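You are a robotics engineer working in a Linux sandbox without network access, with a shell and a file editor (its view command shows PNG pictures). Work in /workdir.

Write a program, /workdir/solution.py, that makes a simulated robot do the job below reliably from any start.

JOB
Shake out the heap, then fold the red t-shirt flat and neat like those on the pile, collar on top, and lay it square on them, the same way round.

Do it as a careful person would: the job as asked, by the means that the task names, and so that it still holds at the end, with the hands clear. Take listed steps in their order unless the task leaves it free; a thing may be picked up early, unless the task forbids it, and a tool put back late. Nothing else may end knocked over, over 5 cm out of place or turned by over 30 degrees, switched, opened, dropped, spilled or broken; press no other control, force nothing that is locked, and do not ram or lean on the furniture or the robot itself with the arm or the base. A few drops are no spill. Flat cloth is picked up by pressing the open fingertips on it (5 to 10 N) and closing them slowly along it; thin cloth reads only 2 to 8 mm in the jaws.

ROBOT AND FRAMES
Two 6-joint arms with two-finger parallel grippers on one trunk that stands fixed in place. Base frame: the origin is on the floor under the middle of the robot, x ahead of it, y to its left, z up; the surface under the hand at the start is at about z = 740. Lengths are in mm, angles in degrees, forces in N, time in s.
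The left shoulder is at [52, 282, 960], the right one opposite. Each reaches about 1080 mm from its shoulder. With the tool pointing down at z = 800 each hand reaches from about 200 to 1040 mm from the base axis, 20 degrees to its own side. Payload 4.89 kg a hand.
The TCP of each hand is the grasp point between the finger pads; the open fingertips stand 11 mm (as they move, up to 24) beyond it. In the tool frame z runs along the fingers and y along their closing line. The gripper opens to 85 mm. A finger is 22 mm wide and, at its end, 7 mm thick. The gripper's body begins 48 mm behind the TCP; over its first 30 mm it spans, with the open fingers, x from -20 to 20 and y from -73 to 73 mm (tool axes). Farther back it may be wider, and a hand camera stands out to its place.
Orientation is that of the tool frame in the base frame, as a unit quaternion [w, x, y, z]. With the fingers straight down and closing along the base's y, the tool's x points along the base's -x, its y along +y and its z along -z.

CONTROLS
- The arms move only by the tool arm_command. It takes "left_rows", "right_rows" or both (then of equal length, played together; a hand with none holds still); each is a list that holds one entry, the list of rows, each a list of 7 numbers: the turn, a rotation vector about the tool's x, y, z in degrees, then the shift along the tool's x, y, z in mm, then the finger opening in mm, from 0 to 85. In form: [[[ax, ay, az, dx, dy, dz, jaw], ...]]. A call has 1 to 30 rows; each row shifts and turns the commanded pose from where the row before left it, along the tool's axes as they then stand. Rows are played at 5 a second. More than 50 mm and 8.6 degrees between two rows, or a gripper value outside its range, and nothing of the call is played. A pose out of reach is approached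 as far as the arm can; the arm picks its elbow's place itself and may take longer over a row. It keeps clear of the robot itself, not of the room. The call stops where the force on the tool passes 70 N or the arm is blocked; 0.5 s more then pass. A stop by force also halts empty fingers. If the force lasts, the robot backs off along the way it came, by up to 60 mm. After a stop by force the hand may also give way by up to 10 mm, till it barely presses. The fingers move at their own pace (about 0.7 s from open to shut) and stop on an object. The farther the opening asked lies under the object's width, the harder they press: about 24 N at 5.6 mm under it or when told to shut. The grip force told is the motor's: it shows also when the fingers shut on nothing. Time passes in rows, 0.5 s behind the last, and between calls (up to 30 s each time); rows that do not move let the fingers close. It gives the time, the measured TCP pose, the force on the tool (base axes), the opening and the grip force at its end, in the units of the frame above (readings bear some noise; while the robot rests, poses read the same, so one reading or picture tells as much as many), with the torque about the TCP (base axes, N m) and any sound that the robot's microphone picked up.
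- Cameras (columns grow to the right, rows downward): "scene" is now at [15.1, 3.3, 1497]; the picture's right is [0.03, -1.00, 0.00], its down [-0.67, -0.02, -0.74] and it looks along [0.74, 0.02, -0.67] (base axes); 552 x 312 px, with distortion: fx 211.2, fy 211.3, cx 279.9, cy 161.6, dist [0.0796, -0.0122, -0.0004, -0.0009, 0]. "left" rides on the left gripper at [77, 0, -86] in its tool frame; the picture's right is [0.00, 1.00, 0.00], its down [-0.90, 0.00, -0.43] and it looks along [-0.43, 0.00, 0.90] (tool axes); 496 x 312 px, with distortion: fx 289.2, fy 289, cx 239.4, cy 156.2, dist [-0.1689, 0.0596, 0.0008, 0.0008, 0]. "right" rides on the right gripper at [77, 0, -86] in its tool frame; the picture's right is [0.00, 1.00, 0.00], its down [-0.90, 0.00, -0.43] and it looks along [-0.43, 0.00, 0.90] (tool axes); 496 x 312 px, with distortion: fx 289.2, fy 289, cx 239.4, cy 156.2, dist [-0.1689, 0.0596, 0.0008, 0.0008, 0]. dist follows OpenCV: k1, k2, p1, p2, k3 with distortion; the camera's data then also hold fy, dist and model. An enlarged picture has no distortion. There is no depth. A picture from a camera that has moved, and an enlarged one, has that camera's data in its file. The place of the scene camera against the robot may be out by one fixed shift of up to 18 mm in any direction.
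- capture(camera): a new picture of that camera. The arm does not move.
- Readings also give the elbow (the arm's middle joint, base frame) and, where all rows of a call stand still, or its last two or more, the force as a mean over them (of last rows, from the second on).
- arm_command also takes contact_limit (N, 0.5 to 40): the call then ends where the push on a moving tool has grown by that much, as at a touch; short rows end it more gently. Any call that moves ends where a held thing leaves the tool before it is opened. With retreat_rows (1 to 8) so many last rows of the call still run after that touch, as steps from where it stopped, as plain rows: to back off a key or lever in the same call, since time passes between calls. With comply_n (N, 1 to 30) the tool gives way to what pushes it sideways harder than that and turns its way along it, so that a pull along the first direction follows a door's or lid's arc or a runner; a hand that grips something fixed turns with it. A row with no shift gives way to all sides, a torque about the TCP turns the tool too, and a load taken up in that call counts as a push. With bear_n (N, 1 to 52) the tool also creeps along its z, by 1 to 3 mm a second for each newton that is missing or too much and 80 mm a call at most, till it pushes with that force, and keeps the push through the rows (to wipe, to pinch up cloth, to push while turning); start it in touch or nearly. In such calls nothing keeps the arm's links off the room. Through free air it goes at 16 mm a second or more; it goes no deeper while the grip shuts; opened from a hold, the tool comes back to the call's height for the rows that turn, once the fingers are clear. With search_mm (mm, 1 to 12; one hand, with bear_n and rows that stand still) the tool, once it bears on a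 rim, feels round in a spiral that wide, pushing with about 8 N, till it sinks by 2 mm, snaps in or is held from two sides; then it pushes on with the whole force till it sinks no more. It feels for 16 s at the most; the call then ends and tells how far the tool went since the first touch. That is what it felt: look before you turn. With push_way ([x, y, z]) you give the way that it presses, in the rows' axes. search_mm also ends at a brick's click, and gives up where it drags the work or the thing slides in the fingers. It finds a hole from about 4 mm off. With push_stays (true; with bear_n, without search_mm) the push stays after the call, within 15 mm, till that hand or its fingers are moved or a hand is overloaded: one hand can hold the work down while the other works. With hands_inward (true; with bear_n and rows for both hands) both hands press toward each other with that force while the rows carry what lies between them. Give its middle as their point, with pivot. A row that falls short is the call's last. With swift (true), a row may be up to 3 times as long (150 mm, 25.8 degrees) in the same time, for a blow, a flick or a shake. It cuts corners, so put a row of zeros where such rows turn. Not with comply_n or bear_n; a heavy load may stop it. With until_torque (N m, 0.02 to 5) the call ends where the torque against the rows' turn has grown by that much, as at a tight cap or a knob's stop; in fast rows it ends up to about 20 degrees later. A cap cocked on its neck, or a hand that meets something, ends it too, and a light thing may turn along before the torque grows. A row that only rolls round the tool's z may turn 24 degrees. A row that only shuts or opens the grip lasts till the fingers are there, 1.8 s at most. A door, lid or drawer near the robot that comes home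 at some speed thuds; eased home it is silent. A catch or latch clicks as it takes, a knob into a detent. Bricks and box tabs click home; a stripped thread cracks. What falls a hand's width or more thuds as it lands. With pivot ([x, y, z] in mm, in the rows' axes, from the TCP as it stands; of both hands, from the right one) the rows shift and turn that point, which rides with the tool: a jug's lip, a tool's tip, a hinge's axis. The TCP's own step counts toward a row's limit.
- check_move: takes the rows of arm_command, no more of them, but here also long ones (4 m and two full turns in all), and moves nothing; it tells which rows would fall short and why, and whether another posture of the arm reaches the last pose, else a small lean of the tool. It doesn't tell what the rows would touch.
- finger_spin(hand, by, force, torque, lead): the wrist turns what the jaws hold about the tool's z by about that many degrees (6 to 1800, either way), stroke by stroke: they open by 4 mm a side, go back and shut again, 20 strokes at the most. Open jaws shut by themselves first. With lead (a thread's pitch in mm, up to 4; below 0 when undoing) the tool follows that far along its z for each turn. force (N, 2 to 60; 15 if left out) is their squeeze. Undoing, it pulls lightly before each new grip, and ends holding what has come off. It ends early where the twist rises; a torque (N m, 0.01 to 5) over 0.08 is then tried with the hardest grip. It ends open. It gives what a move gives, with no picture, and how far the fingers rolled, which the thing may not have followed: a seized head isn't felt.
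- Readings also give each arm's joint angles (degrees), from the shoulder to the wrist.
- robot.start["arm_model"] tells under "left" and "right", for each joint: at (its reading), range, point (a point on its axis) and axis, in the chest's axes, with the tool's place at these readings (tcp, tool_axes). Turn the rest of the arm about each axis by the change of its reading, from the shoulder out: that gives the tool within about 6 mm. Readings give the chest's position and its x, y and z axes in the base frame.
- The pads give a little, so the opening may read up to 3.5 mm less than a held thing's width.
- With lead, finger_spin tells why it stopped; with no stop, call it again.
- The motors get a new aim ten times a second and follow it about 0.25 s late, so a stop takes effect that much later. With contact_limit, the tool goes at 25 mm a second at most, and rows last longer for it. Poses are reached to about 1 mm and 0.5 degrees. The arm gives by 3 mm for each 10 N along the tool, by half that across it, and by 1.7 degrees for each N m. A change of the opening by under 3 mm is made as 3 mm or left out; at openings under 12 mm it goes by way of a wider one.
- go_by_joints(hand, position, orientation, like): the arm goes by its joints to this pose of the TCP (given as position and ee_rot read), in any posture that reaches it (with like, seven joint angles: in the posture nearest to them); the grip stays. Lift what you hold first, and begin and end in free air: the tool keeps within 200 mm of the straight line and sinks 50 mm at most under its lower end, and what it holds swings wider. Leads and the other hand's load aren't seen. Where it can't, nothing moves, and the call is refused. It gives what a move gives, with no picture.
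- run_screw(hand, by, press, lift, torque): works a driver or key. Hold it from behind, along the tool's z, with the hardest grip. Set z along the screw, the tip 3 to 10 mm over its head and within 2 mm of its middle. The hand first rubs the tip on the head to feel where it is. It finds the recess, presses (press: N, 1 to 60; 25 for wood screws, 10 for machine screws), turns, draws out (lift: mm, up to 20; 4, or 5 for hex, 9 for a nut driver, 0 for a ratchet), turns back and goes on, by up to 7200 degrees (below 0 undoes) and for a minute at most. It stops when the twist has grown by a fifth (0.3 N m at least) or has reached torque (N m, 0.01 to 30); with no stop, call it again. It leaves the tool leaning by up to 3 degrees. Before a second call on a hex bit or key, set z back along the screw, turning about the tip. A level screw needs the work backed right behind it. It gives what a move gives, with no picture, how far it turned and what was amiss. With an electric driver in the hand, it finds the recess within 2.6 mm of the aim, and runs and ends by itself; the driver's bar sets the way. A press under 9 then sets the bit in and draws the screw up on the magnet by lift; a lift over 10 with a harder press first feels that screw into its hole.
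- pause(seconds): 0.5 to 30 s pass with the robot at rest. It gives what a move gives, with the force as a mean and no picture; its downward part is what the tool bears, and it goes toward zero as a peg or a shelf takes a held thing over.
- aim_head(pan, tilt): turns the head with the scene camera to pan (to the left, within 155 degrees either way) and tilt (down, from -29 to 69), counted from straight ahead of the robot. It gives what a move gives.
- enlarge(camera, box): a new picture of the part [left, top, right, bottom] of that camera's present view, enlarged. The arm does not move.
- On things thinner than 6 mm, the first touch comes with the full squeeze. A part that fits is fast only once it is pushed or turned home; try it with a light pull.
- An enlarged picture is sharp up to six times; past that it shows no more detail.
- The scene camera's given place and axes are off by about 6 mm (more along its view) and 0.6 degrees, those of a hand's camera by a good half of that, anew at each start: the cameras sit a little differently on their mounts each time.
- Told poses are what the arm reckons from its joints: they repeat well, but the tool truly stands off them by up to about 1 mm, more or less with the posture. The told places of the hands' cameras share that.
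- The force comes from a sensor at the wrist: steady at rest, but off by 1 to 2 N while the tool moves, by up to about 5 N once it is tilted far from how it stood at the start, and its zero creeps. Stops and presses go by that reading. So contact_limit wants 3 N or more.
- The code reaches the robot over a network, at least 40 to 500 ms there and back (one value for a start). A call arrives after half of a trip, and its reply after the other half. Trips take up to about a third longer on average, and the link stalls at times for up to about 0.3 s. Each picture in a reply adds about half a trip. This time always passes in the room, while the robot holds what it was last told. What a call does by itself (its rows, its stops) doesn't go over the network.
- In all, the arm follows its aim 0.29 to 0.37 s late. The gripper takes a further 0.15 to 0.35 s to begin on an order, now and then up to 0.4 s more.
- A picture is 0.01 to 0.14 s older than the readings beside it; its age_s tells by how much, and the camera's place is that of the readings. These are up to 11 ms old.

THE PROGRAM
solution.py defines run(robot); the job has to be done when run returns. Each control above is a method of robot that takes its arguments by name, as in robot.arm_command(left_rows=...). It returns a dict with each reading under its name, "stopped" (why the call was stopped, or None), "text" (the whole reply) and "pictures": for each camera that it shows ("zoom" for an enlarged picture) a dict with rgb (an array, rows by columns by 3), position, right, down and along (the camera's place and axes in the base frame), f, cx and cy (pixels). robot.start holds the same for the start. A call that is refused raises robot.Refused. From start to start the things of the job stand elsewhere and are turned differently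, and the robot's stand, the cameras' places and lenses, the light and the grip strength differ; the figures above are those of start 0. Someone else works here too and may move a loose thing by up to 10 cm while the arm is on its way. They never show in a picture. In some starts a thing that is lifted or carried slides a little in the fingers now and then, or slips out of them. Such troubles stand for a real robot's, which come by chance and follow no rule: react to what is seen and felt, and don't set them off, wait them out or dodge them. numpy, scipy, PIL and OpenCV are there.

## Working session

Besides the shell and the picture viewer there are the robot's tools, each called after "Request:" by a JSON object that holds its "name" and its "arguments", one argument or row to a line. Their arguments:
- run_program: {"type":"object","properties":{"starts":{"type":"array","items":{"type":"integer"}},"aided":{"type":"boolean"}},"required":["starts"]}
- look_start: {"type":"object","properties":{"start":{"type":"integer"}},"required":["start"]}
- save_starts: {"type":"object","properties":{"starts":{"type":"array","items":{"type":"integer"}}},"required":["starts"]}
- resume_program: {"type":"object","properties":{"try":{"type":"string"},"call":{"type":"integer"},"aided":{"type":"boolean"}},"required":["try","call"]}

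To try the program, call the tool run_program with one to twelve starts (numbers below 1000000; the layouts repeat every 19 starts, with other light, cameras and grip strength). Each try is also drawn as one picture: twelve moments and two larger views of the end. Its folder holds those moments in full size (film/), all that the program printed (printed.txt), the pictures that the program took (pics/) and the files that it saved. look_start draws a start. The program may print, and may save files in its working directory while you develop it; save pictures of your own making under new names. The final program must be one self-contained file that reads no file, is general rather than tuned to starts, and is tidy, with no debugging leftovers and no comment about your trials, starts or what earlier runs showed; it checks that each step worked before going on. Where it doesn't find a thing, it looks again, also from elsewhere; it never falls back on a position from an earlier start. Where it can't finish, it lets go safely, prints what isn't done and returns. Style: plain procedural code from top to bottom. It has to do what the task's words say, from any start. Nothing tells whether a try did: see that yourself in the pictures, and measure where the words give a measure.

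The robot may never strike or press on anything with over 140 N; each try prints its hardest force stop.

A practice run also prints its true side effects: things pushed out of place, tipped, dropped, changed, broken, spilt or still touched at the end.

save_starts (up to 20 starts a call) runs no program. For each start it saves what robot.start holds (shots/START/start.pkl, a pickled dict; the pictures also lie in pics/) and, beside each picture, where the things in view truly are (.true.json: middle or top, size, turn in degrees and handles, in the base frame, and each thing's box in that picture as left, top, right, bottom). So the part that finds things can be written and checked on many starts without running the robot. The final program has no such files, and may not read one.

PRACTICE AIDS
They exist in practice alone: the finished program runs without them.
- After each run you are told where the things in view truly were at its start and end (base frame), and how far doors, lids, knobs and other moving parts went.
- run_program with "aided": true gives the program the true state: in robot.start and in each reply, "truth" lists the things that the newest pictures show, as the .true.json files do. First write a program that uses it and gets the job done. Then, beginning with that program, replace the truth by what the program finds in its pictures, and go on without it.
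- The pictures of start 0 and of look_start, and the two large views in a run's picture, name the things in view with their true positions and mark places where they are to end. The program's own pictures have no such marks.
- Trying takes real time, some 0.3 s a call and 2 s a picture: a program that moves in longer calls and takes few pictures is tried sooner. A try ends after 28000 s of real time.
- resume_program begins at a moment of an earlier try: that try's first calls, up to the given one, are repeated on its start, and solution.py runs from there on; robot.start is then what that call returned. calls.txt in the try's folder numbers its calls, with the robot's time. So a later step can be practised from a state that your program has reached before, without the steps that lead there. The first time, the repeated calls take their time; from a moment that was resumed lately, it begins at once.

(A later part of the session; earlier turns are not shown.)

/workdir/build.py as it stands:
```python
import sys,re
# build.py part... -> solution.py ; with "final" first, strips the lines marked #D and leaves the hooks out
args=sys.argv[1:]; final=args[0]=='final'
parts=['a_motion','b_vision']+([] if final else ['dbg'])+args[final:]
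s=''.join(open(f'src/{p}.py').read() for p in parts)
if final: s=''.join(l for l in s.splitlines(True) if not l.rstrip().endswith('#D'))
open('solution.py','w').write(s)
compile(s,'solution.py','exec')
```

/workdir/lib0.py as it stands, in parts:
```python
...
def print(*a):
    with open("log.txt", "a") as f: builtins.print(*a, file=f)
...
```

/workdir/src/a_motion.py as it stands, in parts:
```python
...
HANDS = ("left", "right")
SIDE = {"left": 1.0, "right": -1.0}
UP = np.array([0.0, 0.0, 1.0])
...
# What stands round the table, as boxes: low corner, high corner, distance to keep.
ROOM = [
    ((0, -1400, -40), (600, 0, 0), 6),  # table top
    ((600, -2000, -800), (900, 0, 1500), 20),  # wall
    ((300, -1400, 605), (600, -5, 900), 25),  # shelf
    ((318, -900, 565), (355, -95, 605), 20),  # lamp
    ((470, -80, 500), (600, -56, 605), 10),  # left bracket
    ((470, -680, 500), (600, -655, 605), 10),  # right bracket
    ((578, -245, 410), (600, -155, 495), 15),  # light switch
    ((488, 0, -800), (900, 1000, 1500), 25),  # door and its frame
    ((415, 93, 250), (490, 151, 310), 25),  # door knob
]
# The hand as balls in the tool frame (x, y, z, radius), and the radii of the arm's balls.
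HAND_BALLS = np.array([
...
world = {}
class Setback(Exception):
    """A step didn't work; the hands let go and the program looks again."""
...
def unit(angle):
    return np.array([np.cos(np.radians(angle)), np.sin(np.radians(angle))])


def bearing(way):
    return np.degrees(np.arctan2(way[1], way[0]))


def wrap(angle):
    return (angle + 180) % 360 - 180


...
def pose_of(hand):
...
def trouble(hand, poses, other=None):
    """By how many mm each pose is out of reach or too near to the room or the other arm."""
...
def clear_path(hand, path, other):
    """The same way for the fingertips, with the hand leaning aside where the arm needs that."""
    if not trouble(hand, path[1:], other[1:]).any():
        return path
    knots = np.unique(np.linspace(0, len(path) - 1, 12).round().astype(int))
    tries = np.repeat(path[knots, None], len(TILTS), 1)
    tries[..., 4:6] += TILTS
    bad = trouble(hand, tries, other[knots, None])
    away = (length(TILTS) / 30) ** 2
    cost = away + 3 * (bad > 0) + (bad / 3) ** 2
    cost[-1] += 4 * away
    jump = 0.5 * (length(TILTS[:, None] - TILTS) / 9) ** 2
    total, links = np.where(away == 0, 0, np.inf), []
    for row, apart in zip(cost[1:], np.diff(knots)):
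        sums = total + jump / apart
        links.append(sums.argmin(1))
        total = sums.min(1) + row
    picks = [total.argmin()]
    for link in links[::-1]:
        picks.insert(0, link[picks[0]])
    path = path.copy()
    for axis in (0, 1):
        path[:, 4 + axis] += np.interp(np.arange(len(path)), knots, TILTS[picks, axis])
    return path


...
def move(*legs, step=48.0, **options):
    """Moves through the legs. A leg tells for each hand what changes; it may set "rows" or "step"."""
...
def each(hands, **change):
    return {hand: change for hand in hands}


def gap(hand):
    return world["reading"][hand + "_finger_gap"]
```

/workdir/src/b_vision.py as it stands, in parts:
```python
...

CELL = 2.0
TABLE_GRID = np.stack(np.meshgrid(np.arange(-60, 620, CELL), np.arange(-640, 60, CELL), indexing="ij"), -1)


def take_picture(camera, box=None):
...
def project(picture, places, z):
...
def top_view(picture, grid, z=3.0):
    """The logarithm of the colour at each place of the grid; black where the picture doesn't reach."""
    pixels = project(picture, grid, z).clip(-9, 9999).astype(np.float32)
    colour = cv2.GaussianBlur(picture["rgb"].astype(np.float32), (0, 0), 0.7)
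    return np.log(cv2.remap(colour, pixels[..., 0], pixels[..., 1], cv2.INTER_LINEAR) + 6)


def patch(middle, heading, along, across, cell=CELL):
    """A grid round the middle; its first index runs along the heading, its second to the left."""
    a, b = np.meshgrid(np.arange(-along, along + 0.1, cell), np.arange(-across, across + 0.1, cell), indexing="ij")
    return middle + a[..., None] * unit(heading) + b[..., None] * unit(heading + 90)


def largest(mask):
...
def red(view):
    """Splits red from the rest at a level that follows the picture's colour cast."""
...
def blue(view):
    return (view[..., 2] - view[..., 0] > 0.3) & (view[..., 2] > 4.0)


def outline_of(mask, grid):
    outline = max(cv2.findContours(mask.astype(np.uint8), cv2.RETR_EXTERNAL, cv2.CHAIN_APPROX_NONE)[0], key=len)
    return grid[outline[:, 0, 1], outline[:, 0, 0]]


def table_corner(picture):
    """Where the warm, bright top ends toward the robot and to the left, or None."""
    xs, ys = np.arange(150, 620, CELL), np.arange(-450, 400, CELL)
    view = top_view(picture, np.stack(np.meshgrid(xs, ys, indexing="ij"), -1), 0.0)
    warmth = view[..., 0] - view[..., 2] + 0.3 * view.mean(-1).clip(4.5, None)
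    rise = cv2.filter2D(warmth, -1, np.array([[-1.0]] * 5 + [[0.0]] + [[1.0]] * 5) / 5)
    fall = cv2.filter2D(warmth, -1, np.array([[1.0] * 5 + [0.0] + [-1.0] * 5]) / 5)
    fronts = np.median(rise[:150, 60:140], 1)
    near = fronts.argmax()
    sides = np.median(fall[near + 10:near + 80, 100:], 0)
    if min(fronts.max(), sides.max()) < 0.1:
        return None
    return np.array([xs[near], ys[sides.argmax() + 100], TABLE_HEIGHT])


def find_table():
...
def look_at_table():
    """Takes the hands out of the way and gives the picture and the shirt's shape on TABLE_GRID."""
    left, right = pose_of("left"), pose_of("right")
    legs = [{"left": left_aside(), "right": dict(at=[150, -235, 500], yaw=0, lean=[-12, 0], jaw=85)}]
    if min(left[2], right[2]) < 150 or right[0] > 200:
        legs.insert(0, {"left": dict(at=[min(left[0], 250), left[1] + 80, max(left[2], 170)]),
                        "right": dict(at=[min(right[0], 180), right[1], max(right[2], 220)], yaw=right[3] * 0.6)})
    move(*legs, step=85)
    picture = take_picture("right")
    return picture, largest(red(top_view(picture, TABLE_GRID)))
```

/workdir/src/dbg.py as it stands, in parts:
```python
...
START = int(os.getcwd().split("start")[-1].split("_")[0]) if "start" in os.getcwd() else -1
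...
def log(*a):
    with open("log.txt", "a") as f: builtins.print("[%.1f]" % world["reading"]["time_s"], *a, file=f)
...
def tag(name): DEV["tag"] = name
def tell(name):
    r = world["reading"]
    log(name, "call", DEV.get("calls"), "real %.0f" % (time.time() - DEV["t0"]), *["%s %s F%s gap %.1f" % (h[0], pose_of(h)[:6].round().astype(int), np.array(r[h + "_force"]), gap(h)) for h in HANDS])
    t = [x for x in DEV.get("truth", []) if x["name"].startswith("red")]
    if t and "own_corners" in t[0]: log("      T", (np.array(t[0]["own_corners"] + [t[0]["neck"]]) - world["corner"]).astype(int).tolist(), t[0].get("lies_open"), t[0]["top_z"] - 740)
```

View /workdir/v/a.png

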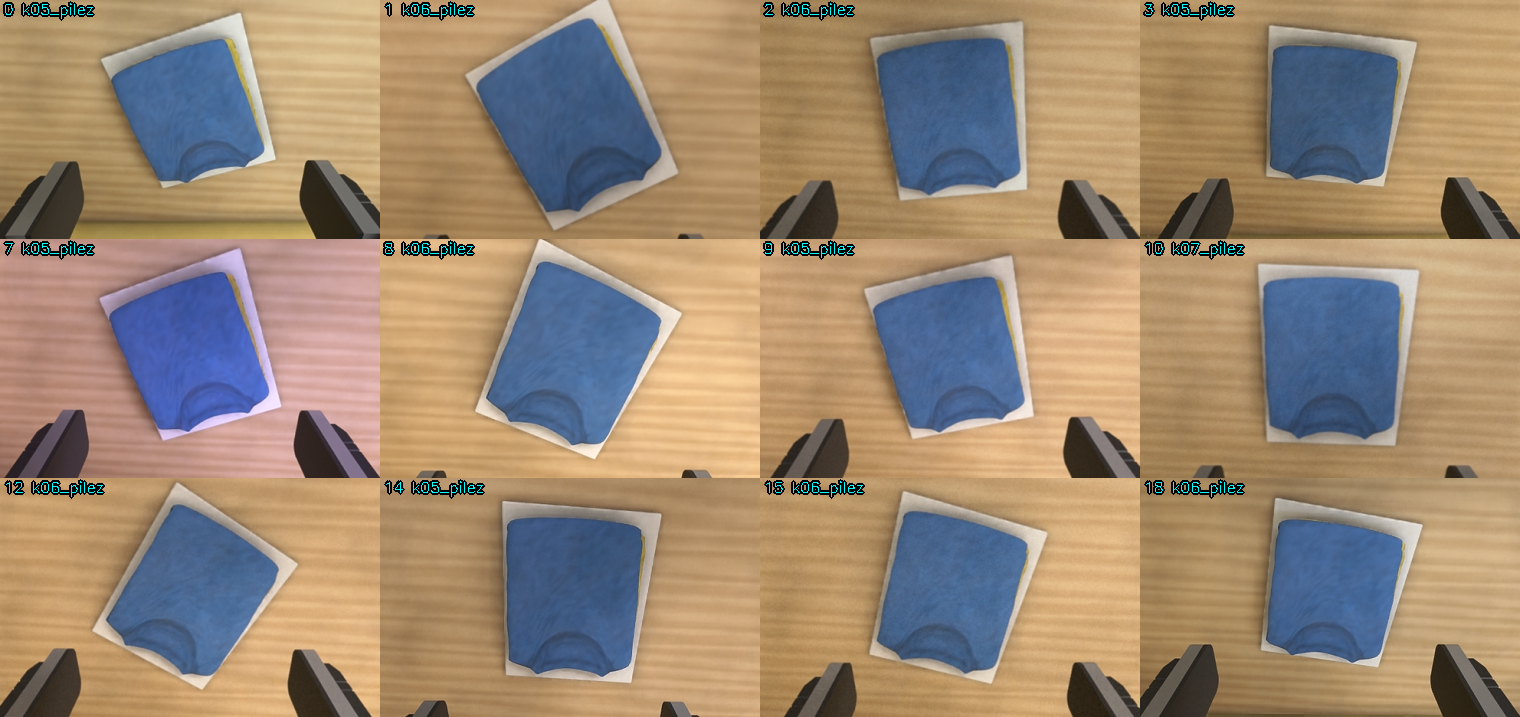

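```bash
cd /workdir; python - <<'E'
s=open('src/a_motion.py').read()
a=s.index('ROOM = ['); b=s.index('# The hand as balls')
s=s[:a]+'''ROOM = [
    ((0, -1400, -40), (596, 0, 0), 6),  # table top
    ((596, -2000, -800), (900, 10, 1500), 20),  # wall
    ((296, -1400, 605), (596, 5, 900), 25),  # shelf
    ((314, -900, 565), (351, -85, 605), 20),  # lamp
    ((466, -70, 500), (596, -46, 605), 10),  # left bracket
    ((466, -670, 500), (596, -645, 605), 10),  # right bracket
    ((574, -235, 410), (596, -145, 495), 15),  # light switch
    ((484, 10, -800), (900, 1000, 1500), 25),  # door and its frame
    ((411, 103, 250), (486, 161, 310), 25),  # door knob
]
'''+s[b:]
open('src/a_motion.py','w').write(s)
s=open('src/b_vision.py').read()
s=s.replace("np.arange(-450, 400, CELL)","np.arange(-450, 330, CELL)")
s=s.replace("warmth = view[..., 0] - view[..., 2] + 0.3 * view.mean(-1).clip(4.5, None)","warmth = np.where(view[..., 0] > 2, view[..., 0] - view[..., 2] + 0.3 * view.mean(-1).clip(4.5, None), np.nan)")
s=s.replace("rise = cv2.filter2D(warmth, -1, np.array([[-1.0]] * 5 + [[0.0]] + [[1.0]] * 5) / 5)","rise = np.nan_to_num(cv2.filter2D(warmth, -1, np.array([[-1.0]] * 5 + [[0.0]] + [[1.0]] * 5) / 5))")
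s=s.replace("fall = cv2.filter2D(warmth, -1, np.array([[1.0] * 5 + [0.0] + [-1.0] * 5]) / 5)","fall = np.nan_to_num(cv2.filter2D(warmth, -1, np.array([[1.0] * 5 + [0.0] + [-1.0] * 5]) / 5))")
s=s.replace('return picture, largest(red(top_view(picture, TABLE_GRID)))','''shirt = largest(red(top_view(picture, TABLE_GRID)))
    if shirt.sum() < 1000:
        raise Setback("the red shirt isn't seen on the table")
    return picture, shirt''')
s+='''
def rectangle_of(outline):
    """Middle, heading of the longer side, length and width of a folded shirt; its collar's notch gives the way round."""
    middle, sides, angle = cv2.minAreaRect(outline.astype(np.float32))
    middle, heading = np.array(middle), angle + 90 * (sides[1] > sides[0])
    for _ in range(2):
        along, across = (outline - middle) @ unit(heading), (outline - middle) @ unit(heading + 90)
        edges = [np.polyfit(along[near], across[near], 1)
                 for near in ((np.abs(along) < 75) & (across * side > 40) for side in (1, -1))]
        slope, shift = np.mean(edges, 0)
        middle = middle + shift * unit(heading + 90) + (along.max() + along.min()) / 2 * unit(heading)
        heading += np.degrees(np.arctan(slope))
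    notches = [(along * end).max() - np.median((along * end)[(np.abs(across) < 18) & (along * end > 0)]) for end in (1, -1)]
    return dict(middle=middle, heading=wrap(heading + 180 * (notches[1] > notches[0])),
                length=np.ptp(along), width=edges[0][1] - edges[1][1])


def look_at_pile(middle):
    """Takes a picture from the near side of the place, with the place in its middle."""
    lean = np.degrees(np.arctan2(middle[0] - 120, 400)) - 25
    move({"right": dict(at=[190, middle[1], 330], yaw=0, lean=[lean, 0], jaw=85)}, step=80)
    return take_picture("right")


def find_pile(guess=None):
    """The top shirt of the pile, looked for along the table and then from close by."""
    for place in ([] if guess is None else [guess]) + [np.array([290.0, y]) for y in (-680, -880, -480)]:
        for _ in range(3):
            grid = patch(place, 0, 280, 300)
            top = largest(blue(top_view(look_at_pile(place), grid, PILE_TOP)))
            if top.sum() < 2000:
                break
            middle = grid[top].mean(0)
            if length(middle - place) < 45 and top.sum() > 7000:
                return rectangle_of(outline_of(top, grid))
            place = middle
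    raise Setback("the pile wasn't found")

'''
s=s.replace("CELL = 2.0\n","CELL = 2.0\nPILE_TOP = 44.0\n")
open('src/b_vision.py','w').write(s)
E
cat > src/c_unfold.py <<'E'

# ---------------------------------------------------------------- taking and letting go

def spot(at, across=0.0, slack=90, jaw=40.0, height=5.0, closing=2):
    """Where to pinch, the way along which the jaws close, and by how much that way may differ."""
    return dict(at=np.asarray(at, float), across=across, slack=slack, jaw=jaw, height=height, closing=closing)


def pinch_pose(hand, where):
    """The most upright pose in reach that has both fingertips on the cloth."""
    turn, flip, lean = (a.ravel() for a in np.meshgrid(
        np.arange(-where["slack"], where["slack"] + 1, 15), (-90, 90), np.arange(-36, 37, 6)))
    yaw = wrap(where["across"] + turn + flip)
    sunk = np.interp(where["jaw"], [20, 40, 60, 85], [0, 2, 5.6, 13])
    poses = np.zeros((len(yaw), 7))
    poses[:, :2] = where["at"] + (unit(yaw) * sunk * np.sin(np.radians(lean))).T
    poses[:, 2] = where["height"] + 11 * np.abs(np.sin(np.radians(lean))) - sunk * np.cos(np.radians(lean))
    poses[:, 3], poses[:, 4:6], poses[:, 6] = yaw, (unit(yaw) * lean).T, where["jaw"]
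    bad = trouble(hand, poses) + 0.3 * trouble(hand, poses + [0, 0, 80, 0, 0, 0, 0])
    cost = bad + (lean / 20) ** 2 + ((yaw + 40 * SIDE[hand]) / 70) ** 2 + (turn / (where["slack"] + 1)) ** 4
    return poses[cost.argmin()]


def shift_between(before, now, at):
    """How far the cloth round this place lies, in the new picture, from where the old one showed it."""
    old = red(top_view(before, patch(at, 0, 90, 90)))[23:-23, 23:-23]
    view = top_view(now, patch(at, 0, 74, 74))
    new = red(view)
    clear = new | (view[..., 0] > 4.4)
    wrong = (cv2.matchTemplate(np.float32(new), np.float32(~old), cv2.TM_CCORR)
             + cv2.matchTemplate(np.float32(clear & ~new), np.float32(old), cv2.TM_CCORR)) / old.size
    shifts = patch(np.zeros(2), 0, 30, 30)
    best = np.unravel_index((wrong + 0.02 * (length(shifts) / 15) ** 2).argmin(), wrong.shape)
    log("  shift", shifts[best], round(float(wrong[best]), 3))  #D
    if wrong[best] > 0.2 or length(shifts[best]) > 27:
        raise Setback("the shirt has moved")
    return shifts[best]


def pinch(picture, spots):
    """Goes over the spots, looks again from there, presses the open fingertips on and closes them."""
    poses = {hand: pinch_pose(hand, where) for hand, where in spots.items()}
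    lowered, over = {}, {}
    for hand, pose in poses.items():
        now = pose_of(hand)
        lowered[hand] = dict(at=[min(now[0], 190), (now[1] + pose[1]) / 2, min(now[2], 240)], yaw=(now[3] + pose[3]) / 2)
        over[hand] = dict(at=pose[:3] + 80 * UP, yaw=pose[3], lean=pose[4:6], jaw=85)
    move(lowered, over, step=85)
    tag("hover")  #D
    for hand, where in spots.items():
        poses[hand][:2] += shift_between(picture, take_picture(hand), where["at"])
    move({hand: dict(at=pose[:3] + 25 * UP, lean=pose[4:6], jaw=pose[6]) for hand, pose in poses.items()},
         {hand: dict(at=pose[:3]) for hand, pose in poses.items()})
    closing = max(where["closing"] for where in spots.values())
    move(dict(each(spots), rows=3), dict(each(spots, jaw=0), rows=closing), bear_n=7)
    tell("pinched")  #D
    for hand in spots: tag("grip"); take_picture(hand)  #D
    check_hold(spots)


def check_hold(hands):
    for hand in hands:
        if gap(hand) < 0.7:
            raise Setback("the %s hand holds no cloth" % hand)


def let_go(ways, jaw=40):
    """Opens the hands and draws each off the cloth along its way, then up."""
    tell("laid")  #D
    move(each(ways, jaw=jaw), {hand: dict(by=[*(22 * way), 14]) for hand, way in ways.items()},
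         {hand: dict(by=[*(10 * way), 60]) for hand, way in ways.items()})


def recover():
    """Lowers whatever is still held onto the table and frees the hands."""
    for hand in HANDS:
        if world["jaw"][hand] < 10 and gap(hand) > 0.7 and pose_of(hand)[2] > 70:
            x, y = pose_of(hand)[:2]
            move({hand: dict(at=[np.clip(x, 150, 280), np.clip(y, -360, -130), 60], lean=[0, 0])}, step=60)
        if world["jaw"][hand] < 80:
            move({hand: dict(jaw=85, by=[0, 0, 12])}, {hand: dict(by=[0, 25 * SIDE[hand], 90 * (pose_of(hand)[2] < 150)])})


# ---------------------------------------------------------------- shaking out

def tip_spot(shirt, tip):
    """A spot a little inside a tip of the outline."""
    points = TABLE_GRID[shirt]
    inward = points[length(points - tip) < 50].mean(0) - tip
    return spot(np.clip(tip + 20 * inward / length(inward), [14, -620], [560, -14]))


def bounce(hands):
    move(each(hands, by=[0, 0, 60]), each(hands, by=[0, 0, -95]), each(hands, by=[0, 0, 95]),
         each(hands, by=[0, 0, -60]), dict(each(hands), rows=1), step=140)
    check_hold(hands)


def draw_out(picture, shirt):
    """The right hand takes the tip nearest to it, shakes the shirt and draws it out across the table."""
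    outline = outline_of(shirt, TABLE_GRID)
    pinch(picture, {"right": tip_spot(shirt, outline[(outline @ unit(-150)).argmax()])})
    x, y = pose_of("right")[:2]
    move({"right": dict(by=[0, 0, 40]), "step": 48}, {"right": dict(at=[min(x, 210), y, 190], yaw=20, lean=[0, 0])},
         {"right": dict(at=[150, -300, 540])}, step=70)
    bounce(["right"])
    tell("hung")  #D
    move({"right": dict(at=[70, -460, 510])}, dict(each(["right"]), rows=2), {"right": dict(at=[280, -55, 15], lean=[0, 0])})
    check_hold(["right"])
    let_go({"right": unit(60)})


def hang_and_lay(drop, finish, heading, widest, ease):
    """Hangs the shirt between the hands, shakes it and lays it down toward the robot; the hands end round finish."""
    line = (pose_of("left") - pose_of("right"))[:2]
    yaws = {hand: np.clip(pose_of(hand)[3] + heading + 90 - bearing(line), -125, 125) for hand in HANDS}

    def abreast(middle, z, span, lean=0):
        return {hand: dict(at=[*(middle + SIDE[hand] * span / 2 * unit(heading + 90)), z], yaw=yaws[hand],
                           lean=lean * unit(heading)) for hand in HANDS}

    span, middle = min(length(line), widest) - 10, np.array([160.0, finish[1]])
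    move(dict(each(HANDS, by=[0, 0, 45]), step=48), abreast(middle, 200, span, 15), abreast(middle, drop + 55, span, 25), step=70)
    check_hold(HANDS)
    tell("up")  #D
    move(dict(abreast(middle, drop + 55, widest + 10, 25), step=6), contact_limit=3.5)
    tell("taut")  #D
    span = length((pose_of("left") - pose_of("right"))[:2]) - 10
    move(abreast(middle, drop + 55, span, 25))
    bounce(HANDS)
    tell("shaken")  #D
    move(dict(abreast(finish + (drop + 12) * unit(heading), drop + 25, span, 55), step=48), dict(each(HANDS), rows=3),
         dict(abreast(finish + 70 * unit(heading), 65, span, 30), step=40), dict(abreast(finish, 16, span - ease, 25), step=30))
    check_hold(HANDS)
    let_go({hand: unit(heading + 180) for hand in HANDS})


def hang_by_tips(picture, shirt, tips):
    tips = sorted(tips, key=lambda tip: -tip[1])
    pinch(picture, {hand: tip_spot(shirt, tip) for hand, tip in zip(HANDS, tips)})
    hang_and_lay(315, np.array([75.0, -250.0]), 0, 460, 40)


def find_hem(outline):
    """The end of the outline that is straight, with parallel sides a body's width apart, or None."""
    best, least = None, 24
    for heading in range(-180, 180, 3):
        along, side = outline @ unit(heading), outline @ unit(heading + 90)
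        depth = along.max() - along
        bands = [side[np.abs(depth - middle) < 12] for middle in range(36, 150, 22)]
        if min(map(len, bands)) < 2:
            continue
        left, right = np.array([band.max() for band in bands]), np.array([band.min() for band in bands])
        if not 250 < left[0] - right[0] < 340:
            continue
        hem = np.array([depth[np.abs(side - middle) < 8].min() for middle in np.linspace(left[0] - 28, right[0] + 28, 9)])
        fault = hem.mean() + left.std() + right.std()
        if fault < least:
            corners = [(along.max() - hem[k]) * unit(heading) + edge[0] * unit(heading + 90) for k, edge in ((0, left), (-1, right))]
            best, least = dict(heading=heading, corners=corners, length=np.ptp(along), width=left[0] - right[0], fault=fault), fault
    return best


def hang_by_hem(picture, hem):
    corners = sorted(hem["corners"], key=lambda corner: -corner[1])
    turn, jaw, down, inward, closing = HEM_WAYS[START % len(HEM_WAYS)]
    spots = {}
    for hand, corner, other in zip(HANDS, corners, corners[::-1]):
        along = (other - corner) / length(other - corner)
        spots[hand] = spot(corner - down * unit(hem["heading"]) + inward * along, hem["heading"] + turn * SIDE[hand], 0, jaw, closing=closing)
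    pinch(picture, spots)
    hang_and_lay(425, np.array([70.0, -262.0]), 10, 305, 0)


HEM_WAYS = [(0, 30, 6, 16, 2), (0, 30, 14, 16, 1), (45, 30, 12, 12, 2), (90, 30, 9, 13, 2), (-45, 36, 12, 12, 3), (0, 40, 2, 16, 3)]


def shake_out():
    """Regrips the shirt from tip to tip until it lies flat, collar away from the robot."""
    last = None
    for _ in range(7):
        try:
            tag("over")  #D
            picture, shirt = look_at_table()
            outline = outline_of(shirt, TABLE_GRID)
            hem = find_hem(outline)
            apart = length(outline[::3, None] - outline[::3])
            ends = outline[::3][list(np.unravel_index(apart.argmax(), apart.shape))]
            tell("look"); log("last", last, "area", shirt.sum() * 4, "long", apart.max().round(), "hem", hem)  #D
            if last == "hem":
                return picture, shirt
            elif hem and abs(hem["heading"]) < 60:
                last = None
                hang_by_hem(picture, hem)
                last = "hem"
            elif last == "tips":
                last = None
                near = outline[outline[:, 0] < 150]
                held = near[[near[:, 1].argmax(), near[:, 1].argmin()]]
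                far = outline[outline[:, 0] > outline[:, 0].max() - 60]
                reach = length(far[:, None] - held) + 0.5 * far[:, :1]
                k, end = np.unravel_index(reach.argmax(), reach.shape)
                hang_by_tips(picture, shirt, [far[k], held[end]])
                last = "tips"
            elif apart.max() > 405 and abs(ends[0, 1] - ends[1, 1]) > 220:
                last = None
                hang_by_tips(picture, shirt, ends)
                last = "tips"
            else:
                last = None
                draw_out(picture, shirt)
        except Setback as setback:
            log("SETBACK", setback)  #D
            recover()
        if world["reading"]["time_s"] > 170 and last != "hem": break  #D
    raise Setback("the shirt couldn't be laid out flat")

E
cat > src/d_fold.py <<'E'

# ---------------------------------------------------------------- folding

def find_collar(outline, heading):
    """The middle between the collar's two points, and the way from the hem to it."""
    for _ in range(2):
        along, side = outline @ unit(heading), outline @ unit(heading + 90)
        top = along > along.max() - 22
        middle = (side[top].max() + side[top].min()) / 2
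        tips = [outline[np.where(np.abs(side - middle - sign * 53) < 35, along, -1e9).argmax()] for sign in (1, -1)]
        heading = bearing(tips[0] - tips[1]) - 90
    return np.mean(tips, 0), heading, length(tips[0] - tips[1])


def fold_over(ends, rise, lean=15):
    """Carries what each hand holds in an arc to its end and lets go there."""
    starts = {hand: pose_of(hand) for hand in ends}
    legs = []
    for angle in np.radians((40, 75, 110, 145, 180)):
        leg = {}
        for hand, end in ends.items():
            way, part = end - starts[hand][:2], (1 - np.cos(angle)) / 2
            height = 6 + 12 * part + rise * length(way) / 2 * np.sin(angle)
            leg[hand] = dict(at=[*(starts[hand][:2] + part * way), height],
                             lean=starts[hand][4:6] * (1 - part) - lean * part * way / length(way))
        legs.append(leg)
    move(*legs, step=35)
    check_hold(ends)
    let_go({hand: unit(bearing(end - starts[hand][:2])) for hand, end in ends.items()}, 30)


def fold_sides(picture, shirt, width):
    outline = outline_of(shirt, TABLE_GRID)
    collar, heading, apart = find_collar(outline, 10)
    down = (collar - outline) @ unit(heading)
    side = (outline - collar) @ unit(heading + 90)
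    low = (down > down.max() - 130) & (down < down.max() - 40)
    hem = collar - (down.max() - 85) * unit(heading) + (np.median(side[low & (side > 0)]) + np.median(side[low & (side < 0)])) / 2 * unit(heading + 90)
    log("collar", collar, round(heading, 1), round(apart), "axis", round(bearing(collar - hem), 1), "length", down.max().round())  #D
    heading = bearing(collar - hem)
    for at_sleeve in ("right", "left"):
        outline = outline_of(shirt, TABLE_GRID)
        down, side = (collar - outline) @ unit(heading), (outline - collar) @ unit(heading + 90)
        spots, ends = {}, {}
        for hand in HANDS:
            out = side * SIDE[hand]
            if hand == at_sleeve:
                k = np.where(down < 170, out - 0.25 * down, -1e9).argmax()
                u, v = out[k] - 10, down[k] + 8
            else:
                k = np.where(out > 0, out + down, -1e9).argmax()
                u, v = out[(np.abs(down - down[k] + 18) < 10)].max() - 8, down[k] - 16
            spots[hand] = spot(collar - v * unit(heading) + SIDE[hand] * u * unit(heading + 90), heading + 90, 30 if hand == at_sleeve else 0, 36 if hand == at_sleeve else 30)
            ends[hand] = -SIDE[hand] * (2 * u - width) * unit(heading + 90)
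            log("  fold", hand, round(u), round(v))  #D
        pinch(picture, spots)
        fold_over({hand: pose_of(hand)[:2] + ends[hand] for hand in HANDS}, 0.8)
        tag("side")  #D
        picture, shirt = look_at_table()
        tell("sides")  #D
    return picture, shirt, collar, heading


def fold_half(picture, shirt, collar, heading):
    outline = outline_of(shirt, TABLE_GRID)
    down, side = (collar - outline) @ unit(heading), (outline - collar) @ unit(heading + 90)
    band = np.abs(down - down.max() + 40) < 15
    spots, ends = {}, {}
    for hand in HANDS:
        u = (side * SIDE[hand])[band].max() - 26
        v = down[np.abs(side * SIDE[hand] - u) < 10].max() - 9
        spots[hand] = spot(collar - v * unit(heading) + SIDE[hand] * u * unit(heading + 90), heading, 0, 40, 9)
        ends[hand] = (v - 38) * unit(heading)
        log("  half", hand, round(u), round(v))  #D
    pinch(picture, spots)
    fold_over({hand: pose_of(hand)[:2] + ends[hand] for hand in HANDS}, 0.8, 0)
    tag("half")  #D
    return look_at_table()


def carry_to_pile(picture, shirt, collar, heading, pile):
    outline = outline_of(shirt, TABLE_GRID)
    down, side = (collar - outline) @ unit(heading), (outline - collar) @ unit(heading + 90)
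    band = np.abs(down - down.max() + 50) < 15
    u = (side[band].max() + side[band].min()) / 2
    v = down[np.abs(side - u) < 15].max()
    jaw, inset = ((60, 12), (80, 22))[START // 6 % 2]
    pinch(picture, {"right": spot(collar - (v - inset) * unit(heading) + u * unit(heading + 90), heading, 0, jaw, 12, 3)})
    start = pose_of("right")
    yaw = pile["heading"] - 90 * np.sign(start[3] - heading)
    end = pile["middle"] - (v / 2 - inset - 8) * unit(pile["heading"])
    move({"right": dict(at=[*(start[:2] + 60 * unit(heading)), 130], lean=[0, 0])}, {"right": dict(at=[*(start[:2] + 110 * unit(heading)), 235])},
         {"right": dict(at=[220, -380, 300])}, {"right": dict(at=[220, -560, 300], yaw=yaw)})
    tell("turned"); tag("carry"); world["robot"].aim_head(pan=float(bearing(np.array([220, -560]) + world["corner"][:2])), tilt=35.0); take_picture("scene")  #D
    check_hold(["right"])
    drop = v - inset - 10
    move({"right": dict(at=[*(end + (drop + 25) * unit(pile["heading"])), PILE_TOP + drop + 25], lean=20 * unit(pile["heading"]))}, dict(each(["right"]), rows=3),
         {"right": dict(at=[*(end + 45 * unit(pile["heading"])), PILE_TOP + 55]), "step": 30}, {"right": dict(at=[*end, PILE_TOP + 22]), "step": 20})
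    check_hold(["right"])
    let_go({"right": unit(pile["heading"] + 180)}, 55)


def run(robot):
    world.update(robot=robot, reading=robot.start, jaw={hand: 85.0 for hand in HANDS})
    try:
        tag("table")  #D
        find_table()
        tag("pile")  #D
        pile = find_pile()
        log("pile", pile)  #D
        picture, shirt = shake_out()
        tag("flatz"); uv = project(picture, find_collar(outline_of(shirt, TABLE_GRID), 10)[0] - [30, 0], 3); take_picture("right", [uv[0] - 50, uv[1] - 32, uv[0] + 50, uv[1] + 32])  #D
        picture, shirt, collar, heading = fold_sides(picture, shirt, pile["width"])
        picture, shirt = fold_half(picture, shirt, collar, heading)
        tell("halved")  #D
        carry_to_pile(picture, shirt, collar, heading, pile)
        tag("end")  #D
        look_at_pile(pile["middle"])
        tell("end")  #D
    except Setback as setback:
        log("GAVE UP", setback)  #D
        recover()
E
cat >> fake.py <<'E'
import cv2
def poly_flat(c,h,pts):
    a=np.array([np.cos(np.radians(h)),np.sin(np.radians(h))]); l=np.array([-a[1],a[0]])
    return np.array([np.array(c)-v*a+u*l for u,v in pts])
def sym(half): return half+[(-u,v) for u,v in half[::-1]]
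FLAT=sym([(0,14),(35,10),(53,0),(133,48),(185,75),(165,200),(157,200),(157,435),(0,435)])
FULL=sym([(0,14),(35,10),(53,0),(133,48),(243,130),(190,203),(157,180),(157,435),(0,435)])
STRIP=sym([(0,14),(35,10),(53,0),(95,26),(95,435),(0,435)]); PACK=sym([(0,14),(35,10),(53,0),(95,26),(95,232),(0,232)])
class Scripted(Fake):
    def __init__(s,start,pile=(290,-660,0)):
        super().__init__(start); s.corner=s.corner+[4,-10,0]; s.stage=0; s.pile=pile
        s.shapes=[np.array([(425,-185),(470,-230),(590,-200),(590,-30),(470,-60),(440,-130),(460,-150)]),
          np.array([(290,-40),(150,-150),(70,-450),(230,-330)]),
          np.array([(70,-30),(60,-470),(270,-380),(368,-385),(362,-170),(200,-70)]),
          poly_flat((-40,-250),180,sym([(0,90),(230,90),(160,190),(157,420),(0,420)])),
          poly_flat((490,-188),10,FLAT),poly_flat((490,-188),10,FLAT),poly_flat((490,-188),10,STRIP),poly_flat((490,-188),10,PACK),np.array([(0,0),(1,1),(0,1)])]
    def arm_command(s,**k):
        was=s.r['right_finger_gap']; r=super().arm_command(**k)
        if was<5 and r['right_finger_gap']>10: s.stage+=1
        return r
    def aim_head(s,**k): return s.r
    def enlarge(s,camera,box): return dict(s.r,pictures={'zoom':s.capture(camera)['pictures'][camera]})
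    def capture(s,camera):
        if camera=='scene': return super().capture(camera)
        w,x,y,z=s.r[camera+'_ee_rot']; R=Rot.from_quat([x,y,z,w])
        p=dict(position=s.r[camera+'_position']+R.apply([77,0,-86]),right=R.apply([0,1,0]),down=R.apply([-0.9026,0,-0.4305]),along=R.apply([-0.4305,0,0.9026]),f=270.,cx=240.,cy=156.)
        u,v=np.meshgrid(np.arange(496),np.arange(312)); d=p['along']+((u-240)/270)[...,None]*p['right']+((v-156)/270)[...,None]*p['down']
        im=np.full((312,496,3),120,np.uint8)
        def paint(poly,z,col):
            q=(p['position']+d*((740+z-p['position'][2])/np.minimum(d[...,2],-1e-3))[...,None]-s.corner)[...,:2]
            m=np.zeros((1600,1600),np.uint8); cv2.fillPoly(m,[np.round(np.array(poly)+[500,1300]).astype(np.int32)],1)
            k=np.clip(q+[500,1300],0,1599).astype(int); im[m[k[...,1],k[...,0]]>0]=col
        paint([(0,0),(596,0),(596,-1200),(0,-1200)],0,(225,185,130)); paint(s.shapes[s.stage],3,(220,95,80))
        h=s.pile[2]; paint(poly_flat(np.array(s.pile[:2])+116*np.array([np.cos(np.radians(h)),np.sin(np.radians(h))]),h,PACK),44,(70,110,170))
        return dict(s.r,pictures={camera:dict(p,rgb=im)})
E
cat > dry.py <<'E'
import sys,time,os; sys.path.insert(0,'/workdir'); os.makedirs('/tmp/f',exist_ok=True); os.chdir('/tmp/f'); os.system('rm -f /tmp/f/*')
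from fake import *; import solution as S
for st in map(int,sys.argv[1].split(',')):
    S.START=st; r=Scripted(st,[(290,-660,0),(220,-620,-31),(360,-740,20)][st%3]); t=time.time(); os.system('rm -f log.txt'); S.run(r)
    L=open('log.txt').read().splitlines()
    print('start',st,'cpu %.1f'%(time.time()-t),'sim %.0f'%r.r['time_s'],'stage',r.stage)
    for l in L:
        if len(sys.argv)>2 or any(k in l for k in ('tight','SETB','GAVE')): print('   ',l[:190])
E
python build.py c_unfold d_fold; python dry.py 0 v
```

```text
start 0 cpu 7.6 sim 156 stage 8
    [2.8] corner [302. 142. 740.]
    [4.7] pile {'middle': array([ 292. , -661.8]), 'heading': np.float64(0.06765935989949412), 'length': np.float64(228.17693911782405), 'width': np.float64(187.51986925411256)}
    [6.6] look call 7 real 0 l [128 120 230   0   0   0] F[0. 0. 0.] gap 85.0 r [ 150 -235  500    0  -12    0] F[0. 0. 0.] gap 85.0
    [6.6] last None area 23884 long 230.0 hem None
    [8.9]   shift [0. 0.] 0.007
    [11.9] pinched call 11 real 1 l [128 120 230   0   0   0] F[0. 0. 0.] gap 85.0 r [ 452 -188    3   45    0    0] F[0. 0. 0.] gap 3.0
    [16.7] hung call 14 real 1 l [128 120 230   0   0   0] F[0. 0. 0.] gap 85.0 r [ 150 -300  540   20    0    0] F[0. 0. 0.] gap 3.0
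    [21.6] laid call 15 real 1 l [128 120 230   0   0   0] F[0. 0. 0.] gap 85.0 r [280 -55  15  20   0   0] F[0. 0. 0.] gap 3.0
    [25.4] look call 18 real 1 l [128 120 230   0   0   0] F[0. 0. 0.] gap 85.0 r [ 150 -235  500    0  -12    0] F[0. 0. 0.] gap 85.0
    [25.4] last None area 36228 long 449.0 hem None
    [27.5]   shift [0. 0.] 0.008
    [27.5]   shift [0. 0.] 0.005
    [30.5] pinched call 23 real 1 l [277 -67   3 -45   0   0] F[0. 0. 0.] gap 3.0 r [  87 -429    3   45    0    0] F[0. 0. 0.] gap 3.0
    [32.6] up call 26 real 2 l [160 -50 370 -17  25   0] F[0. 0. 0.] gap 3.0 r [ 160 -450  370   73   25    0] F[0. 0. 0.] gap 3.0
    [34.5] taut call 27 real 2 l [160 -15 370 -17  25   0] F[0. 0. 0.] gap 3.0 r [ 160 -485  370   73   25    0] F[0. 0. 0.] gap 3.0
    [37.1] shaken call 29 real 2 l [160 -20 370 -17  25   0] F[0. 0. 0.] gap 3.0 r [ 160 -480  370   73   25    0] F[0. 0. 0.] gap 3.0
    [42.0] laid call 30 real 2 l [ 75 -40  16 -17  25   0] F[0. 0. 0.] gap 3.0 r [  75 -460   16   73    7    0] F[0. 0. 0.] gap 3.0
    [46.2] look call 33 real 2 l [128 120 230 -17   0   0] F[0. 0. 0.] gap 85.0 r [ 150 -235  500    0  -12    0] F[0. 0. 0.] gap 85.0
    [46.2] last tips area 96536 long 456.0 hem None
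    [48.5]   shift [0. 0.] 0.003
    [48.5]   shift [2. 0.] 0.009
    [51.5] pinched call 38 real 2 l [ 90 -51   3 -45   0   0] F[0. 0. 0.] gap 3.0 r [ 356 -370    3   45    0    0] F[0. 0. 0.] gap 3.0
    [53.8] up call 41 real 3 l [160 -48 370 -85  25   0] F[0. 0. 0.] gap 3.0 r [ 160 -452  370    5   25    0] F[0. 0. 0.] gap 3.0
    [55.7] taut call 42 real 3 l [160 -15 370 -85  25   0] F[0. 0. 0.] gap 3.0 r [ 160 -485  370    5   25    0] F[0. 0. 0.] gap 3.0
    [58.3] shaken call 44 real 3 l [160 -20 370 -85  25   0] F[0. 0. 0.] gap 3.0 r [ 160 -480  370    5   25    0] F[0. 0. 0.] gap 3.0
    [63.2] laid call 45 real 3 l [ 75 -40  16 -85  25   0] F[0. 0. 0.] gap 3.0 r [  75 -460   16    5    7    0] F[0. 0. 0.] gap 3.0
    [67.2] look call 48 real 3 l [128 120 230 -85   0   0] F[0. 0. 0.] gap 85.0 r [ 150 -235  500    0  -12    0] F[0. 0. 0.] gap 85.0
    [67.2] last tips area 112808 long 503.0 hem {'heading': 0, 'corners': [array([382., -94.]), array([ 382., -408.])], 'length': np.float64(330.0), 'width': np.float64(314.0), 'fault': np.float
    [69.5]   shift [0. 0.] 0.004
    [69.5]   shift [0. 0.] 0.002
    [72.5] pinched call 53 real 3 l [ 376 -110    4  -90    0    0] F[0. 0. 0.] gap 3.0 r [ 376 -392    4   90    0    0] F[0. 0. 0.] gap 3.0
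    [75.2] up call 56 real 4 l [ 136 -128  480  -80   25    4] F[0. 0. 0.] gap 3.0 r [ 184 -396  480  100   25    4] F[0. 0. 0.] gap 3.0
    [76.7] taut call 57 real 4 l [ 133 -107  480  -80   25    4] F[0. 0. 0.] gap 3.0 r [ 187 -417  480  100   25    4] F[0. 0. 0.] gap 3.0
    [79.3] shaken call 59 real 4 l [ 134 -112  480  -80   25    4] F[0. 0. 0.] gap 3.0 r [ 186 -412  480  100   25    4] F[0. 0. 0.] gap 3.0
    [79.3]   tight right 7 [ 357. -374.  465.  100.   71.   20.    0.]
    [87.3] laid call 61 real 4 l [  44 -112   16  -80   25    4] F[0. 0. 0.] gap 3.0 r [  96 -412   16  100   16    4] F[0. 0. 0.] gap 3.0
    [91.3] look call 64 real 4 l [128 120 230 -80   0   0] F[0. 0. 0.] gap 85.0 r [ 150 -235  500    0  -12    0] F[0. 0. 0.] gap 85.0
    [91.3] last hem area 134084 long 493.0 hem {'heading': -171, 'corners': [array([  90.4, -419.6]), array([  37.2, -109.5])], 'length': np.float64(436.914139689965), 'width': np.float64(314.63
    [91.3] collar [ 491. -189.] 10.0 104 axis 10.1 length 434.0
    [91.3]   fold left 149 416
    [91.3]   fold right 175 83
    [93.6]   shift [0. 0.] 0.008
    [93.6]   shift [0. 0.] 0.005
    [96.6] pinched call 70 real 5 l [  55 -116    4   10    0    0] F[0. 0. 0.] gap 3.0 r [ 440 -376    3   25    0    0] F[0. 0. 0.] gap 3.0
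    [99.3] laid call 73 real 5 l [  74 -224   18   10   -3   15] F[0. 0. 0.] gap 3.0 r [ 412 -216   18   25    3  -15] F[0. 0. 0.] gap 3.0
    [103.1] sides call 76 real 5 l [128 120 230  10   9   0] F[0. 0. 0.] gap 85.0 r [ 150 -235  500    0  -12    0] F[0. 0. 0.] gap 85.0
    [103.1]   fold left 171 80
    [103.1]   fold right 149 415
    [105.4]   shift [0. 0.] 0.006
    [105.4]   shift [0. 0.] 0.003
    [108.4] pinched call 81 real 6 l [382 -35   3  -5   0   0] F[0. 0. 0.] gap 3.0 r [ 109 -408    4   10    0    0] F[0. 0. 0.] gap 3.0
    [111.1] laid call 84 real 6 l [ 409 -186   18   -5   -3   15] F[0. 0. 0.] gap 3.0 r [  89 -300   18   10    3  -15] F[0. 0. 0.] gap 3.0
    [114.7] sides call 87 real 6 l [128 120 230  -5   0   0] F[0. 0. 0.] gap 85.0 r [ 150 -235  500    0  -12    0] F[0. 0. 0.] gap 85.0
    [114.7]   half left 70 425
    [114.7]   half right 69 424
    [117.0]   shift [0. 0.] 0.005
    [117.0]   shift [0. 0.] 0.004
    [120.2] pinched call 92 real 6 l [  60 -195    7  -80    0  -18] F[0. 0. 0.] gap 3.0 r [  85 -332    7  100    0    0] F[0. 0. 0.] gap 3.0
    [124.7] laid call 95 real 7 l [ 441 -127   18  -80   18   -9] F[0. 0. 0.] gap 3.0 r [ 466 -264   18  100    0    0] F[0. 0. 0.] gap 3.0
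    [129.1] halved call 98 real 7 l [128 120 230 -80   0   0] F[0. 0. 0.] gap 85.0 r [ 150 -235  500    0  -12    0] F[0. 0. 0.] gap 85.0
    [131.4]   shift [-0. -2.] 0.006
    [134.6] pinched call 102 real 7 l [128 120 230 -80   0   0] F[0. 0. 0.] gap 85.0 r [ 276 -230    6  100    0    0] F[0. 0. 0.] gap 3.0
    [147.2] turned call 105 real 7 l [128 120 230 -80   0   0] F[0. 0. 0.] gap 85.0 r [ 220 -560  300  -90    0    0] F[0. 0. 0.] gap 3.0
    [152.7] laid call 107 real 7 l [128 120 230 -80   0   0] F[0. 0. 0.] gap 85.0 r [ 197 -662   66  -90   20    0] F[0. 0. 0.] gap 3.0
    [156.3] end call 110 real 8 l [128 120 230 -80   0   0] F[0. 0. 0.] gap 85.0 r [ 190 -662  330    0   -2    0] F[0. 0. 0.] gap 85.0
```

```bash
cd /workdir; python dry.py 1,2,3,5,6,7,9,10,11,16
```

```text
start 1 cpu 6.2 sim 158 stage 8
    [81.2]   tight right 7 [ 357. -374.  465.  100.   71.   20.    0.]
    [137.5]   tight right 14 [ 384. -208.  235.  100.   12.    0.    0.]
start 2 cpu 6.4 sim 153 stage 8
    [80.2]   tight left 9 [431. -45. 454. -35.  74.   9.   0.]
    [80.2]   tight right 10 [ 442. -355.  458.   55.   74.   23.    0.]
start 3 cpu 7.6 sim 157 stage 8
    [79.7]   tight left 9 [389. -55. 458.  10.  65.   5.   0.]
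    [79.7]   tight right 14 [ 442. -355.  458.   10.   80.    8.    0.]
start 5 cpu 7.1 sim 154 stage 8
    [80.6]   tight right 7 [ 357. -374.  465.  100.   71.   20.    0.]
start 6 cpu 6.3 sim 139 stage 8
    [80.9]   tight right 7 [ 357. -374.  465.  100.   71.   20.    0.]
    [137.8]   tight right 20 [ 365. -237.  246.  100.    6.  -15.    0.]
    [137.8] GAVE UP no clear way for the right hand
start 7 cpu 7.2 sim 157 stage 8
    [81.4]   tight right 7 [ 357. -374.  465.  100.   71.   20.    0.]
    [137.1]   tight right 15 [ 364. -237.  246.  100.   15.    0.    0.]
start 9 cpu 6.4 sim 138 stage 8
    [81.3]   tight left 9 [389. -55. 458.  10.  65.   5.   0.]
    [81.3]   tight right 14 [ 442. -355.  458.   10.   80.    8.    0.]
    [136.8]   tight right 20 [ 364. -237.  246.  100.    6.   15.    0.]
    [136.8] GAVE UP no clear way for the right hand
start 10 cpu 7.8 sim 156 stage 8
    [136.1]   tight right 15 [ 364. -233.  246.  100.   15.    0.    0.]
start 11 cpu 5.8 sim 140 stage 8
    [82.4]   tight right 7 [ 357. -374.  465.  100.   71.   20.    0.]
    [138.7]   tight right 20 [ 365. -235.  246.  100.    6.  -15.    0.]
    [138.7] GAVE UP no clear way for the right hand
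start 16 cpu 6.3 sim 155 stage 8
    [134.7]   tight right 14 [ 384. -210.  235.  100.   12.    0.    0.]
```

```bash
cd /workdir; python - <<'E'
s=open('src/a_motion.py').read()
s=s.replace("knots = np.unique(np.linspace(0, len(path) - 1, 12).round().astype(int))","knots = np.unique(np.linspace(0, len(path) - 1, max(10, len(path) // 2)).round().astype(int))")
open('src/a_motion.py','w').write(s)
s=open('src/c_unfold.py').read()
s=s.replace('''    move(abreast(middle, drop + 55, span, 25))
    bounce(HANDS)''','''    lean = 25 + (drop - 250) / 3
    move(abreast(middle, drop + 55, span, lean), step=100)
    bounce(HANDS)''')
s=s.replace('''    move(dict(abreast(finish + (drop + 12) * unit(heading), drop + 25, span, 55), step=48), dict(each(HANDS), rows=3),
         dict(abreast(finish + 70 * unit(heading), 65, span, 30), step=40), dict(abreast(finish, 16, span - ease, 25), step=30))''','''    move(abreast(middle + [70, 0], drop + 25, span, lean), abreast(finish + (drop + 12) * unit(heading), drop + 25, span, lean),
         dict(each(HANDS), rows=3), abreast(finish + (drop - 130) * unit(heading), drop - 120, span, lean - 10),
         abreast(finish + 70 * unit(heading), 65, span, 30), dict(abreast(finish, 16, span - ease, 25), step=30))''')
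open('src/c_unfold.py','w').write(s)
s=open('src/d_fold.py').read()
s=s.replace('''move({"right": dict(at=[*(start[:2] + 60 * unit(heading)), 130], lean=[0, 0])}, {"right": dict(at=[*(start[:2] + 110 * unit(heading)), 235])},
         {"right": dict(at=[220, -380, 300])}, {"right": dict(at=[220, -560, 300], yaw=yaw)})''','''move({"right": dict(at=[*(start[:2] + 30 * unit(heading)), 110], lean=[0, 0])}, {"right": dict(at=[200, start[1], 260])},
         {"right": dict(at=[200, -380, 300])}, {"right": dict(at=[200, -560, 300], yaw=yaw)})''')
open('src/d_fold.py','w').write(s)
E
python build.py c_unfold d_fold; python dry.py 0,1,2,3,5,6,7,9,10,11,16
```

```text
start 0 cpu 6.0 sim 154 stage 8
start 1 cpu 8.0 sim 156 stage 8
start 2 cpu 7.6 sim 151 stage 8
    [142.6]   tight right 8 [ 489. -694.  277.  -70.   32.   16.    0.]
start 3 cpu 6.9 sim 156 stage 8
start 5 cpu 7.7 sim 156 stage 7
    [81.8]   tight right 26 [ 198. -412.  475.  100.   54.   25.    0.]
    [81.8] SETBACK no clear way for the right hand
    [153.2] GAVE UP the shirt couldn't be laid out flat
start 6 cpu 7.6 sim 158 stage 8
start 7 cpu 8.4 sim 158 stage 8
start 9 cpu 8.2 sim 158 stage 8
    [81.9]   tight left 5 [ 204. -112.  450.   10.   78.   14.    0.]
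start 10 cpu 7.0 sim 156 stage 8
start 11 cpu 8.0 sim 154 stage 8
    [145.6]   tight right 6 [ 491. -692.  267.  -70.   32.    7.    0.]
start 16 cpu 8.1 sim 154 stage 8
```

```bash
cd /workdir; python - <<'E'
s=open('src/c_unfold.py').read()
s=s.replace("move(abreast(middle, drop + 55, span, lean), step=100)","move(abreast(middle, drop + 55, span, 25))")
s=s.replace("move(abreast(middle + [70, 0], drop + 25, span, lean), abreast(","move(abreast(middle + [130, 15], drop + 25, span, 0.8 * lean), abreast(")
open('src/c_unfold.py','w').write(s)
E
python build.py c_unfold d_fold; python dry.py 0,1,2,3,5,6,7,9,10,11,16
```

```text
start 0 cpu 8.2 sim 154 stage 8
start 1 cpu 8.9 sim 156 stage 8
start 2 cpu 8.8 sim 151 stage 8
    [142.2]   tight right 8 [ 489. -694.  277.  -70.   32.   16.    0.]
start 3 cpu 8.6 sim 155 stage 8
start 5 cpu 8.8 sim 152 stage 8
    [143.9]   tight right 7 [ 488. -693.  276.  -70.   32.   16.    0.]
start 6 cpu 7.9 sim 157 stage 8
start 7 cpu 8.5 sim 156 stage 8
start 9 cpu 8.0 sim 157 stage 8
start 10 cpu 9.1 sim 155 stage 8
start 11 cpu 9.4 sim 154 stage 8
    [145.2]   tight right 6 [ 491. -692.  267.  -70.   32.    7.    0.]
start 16 cpu 8.9 sim 153 stage 8
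```

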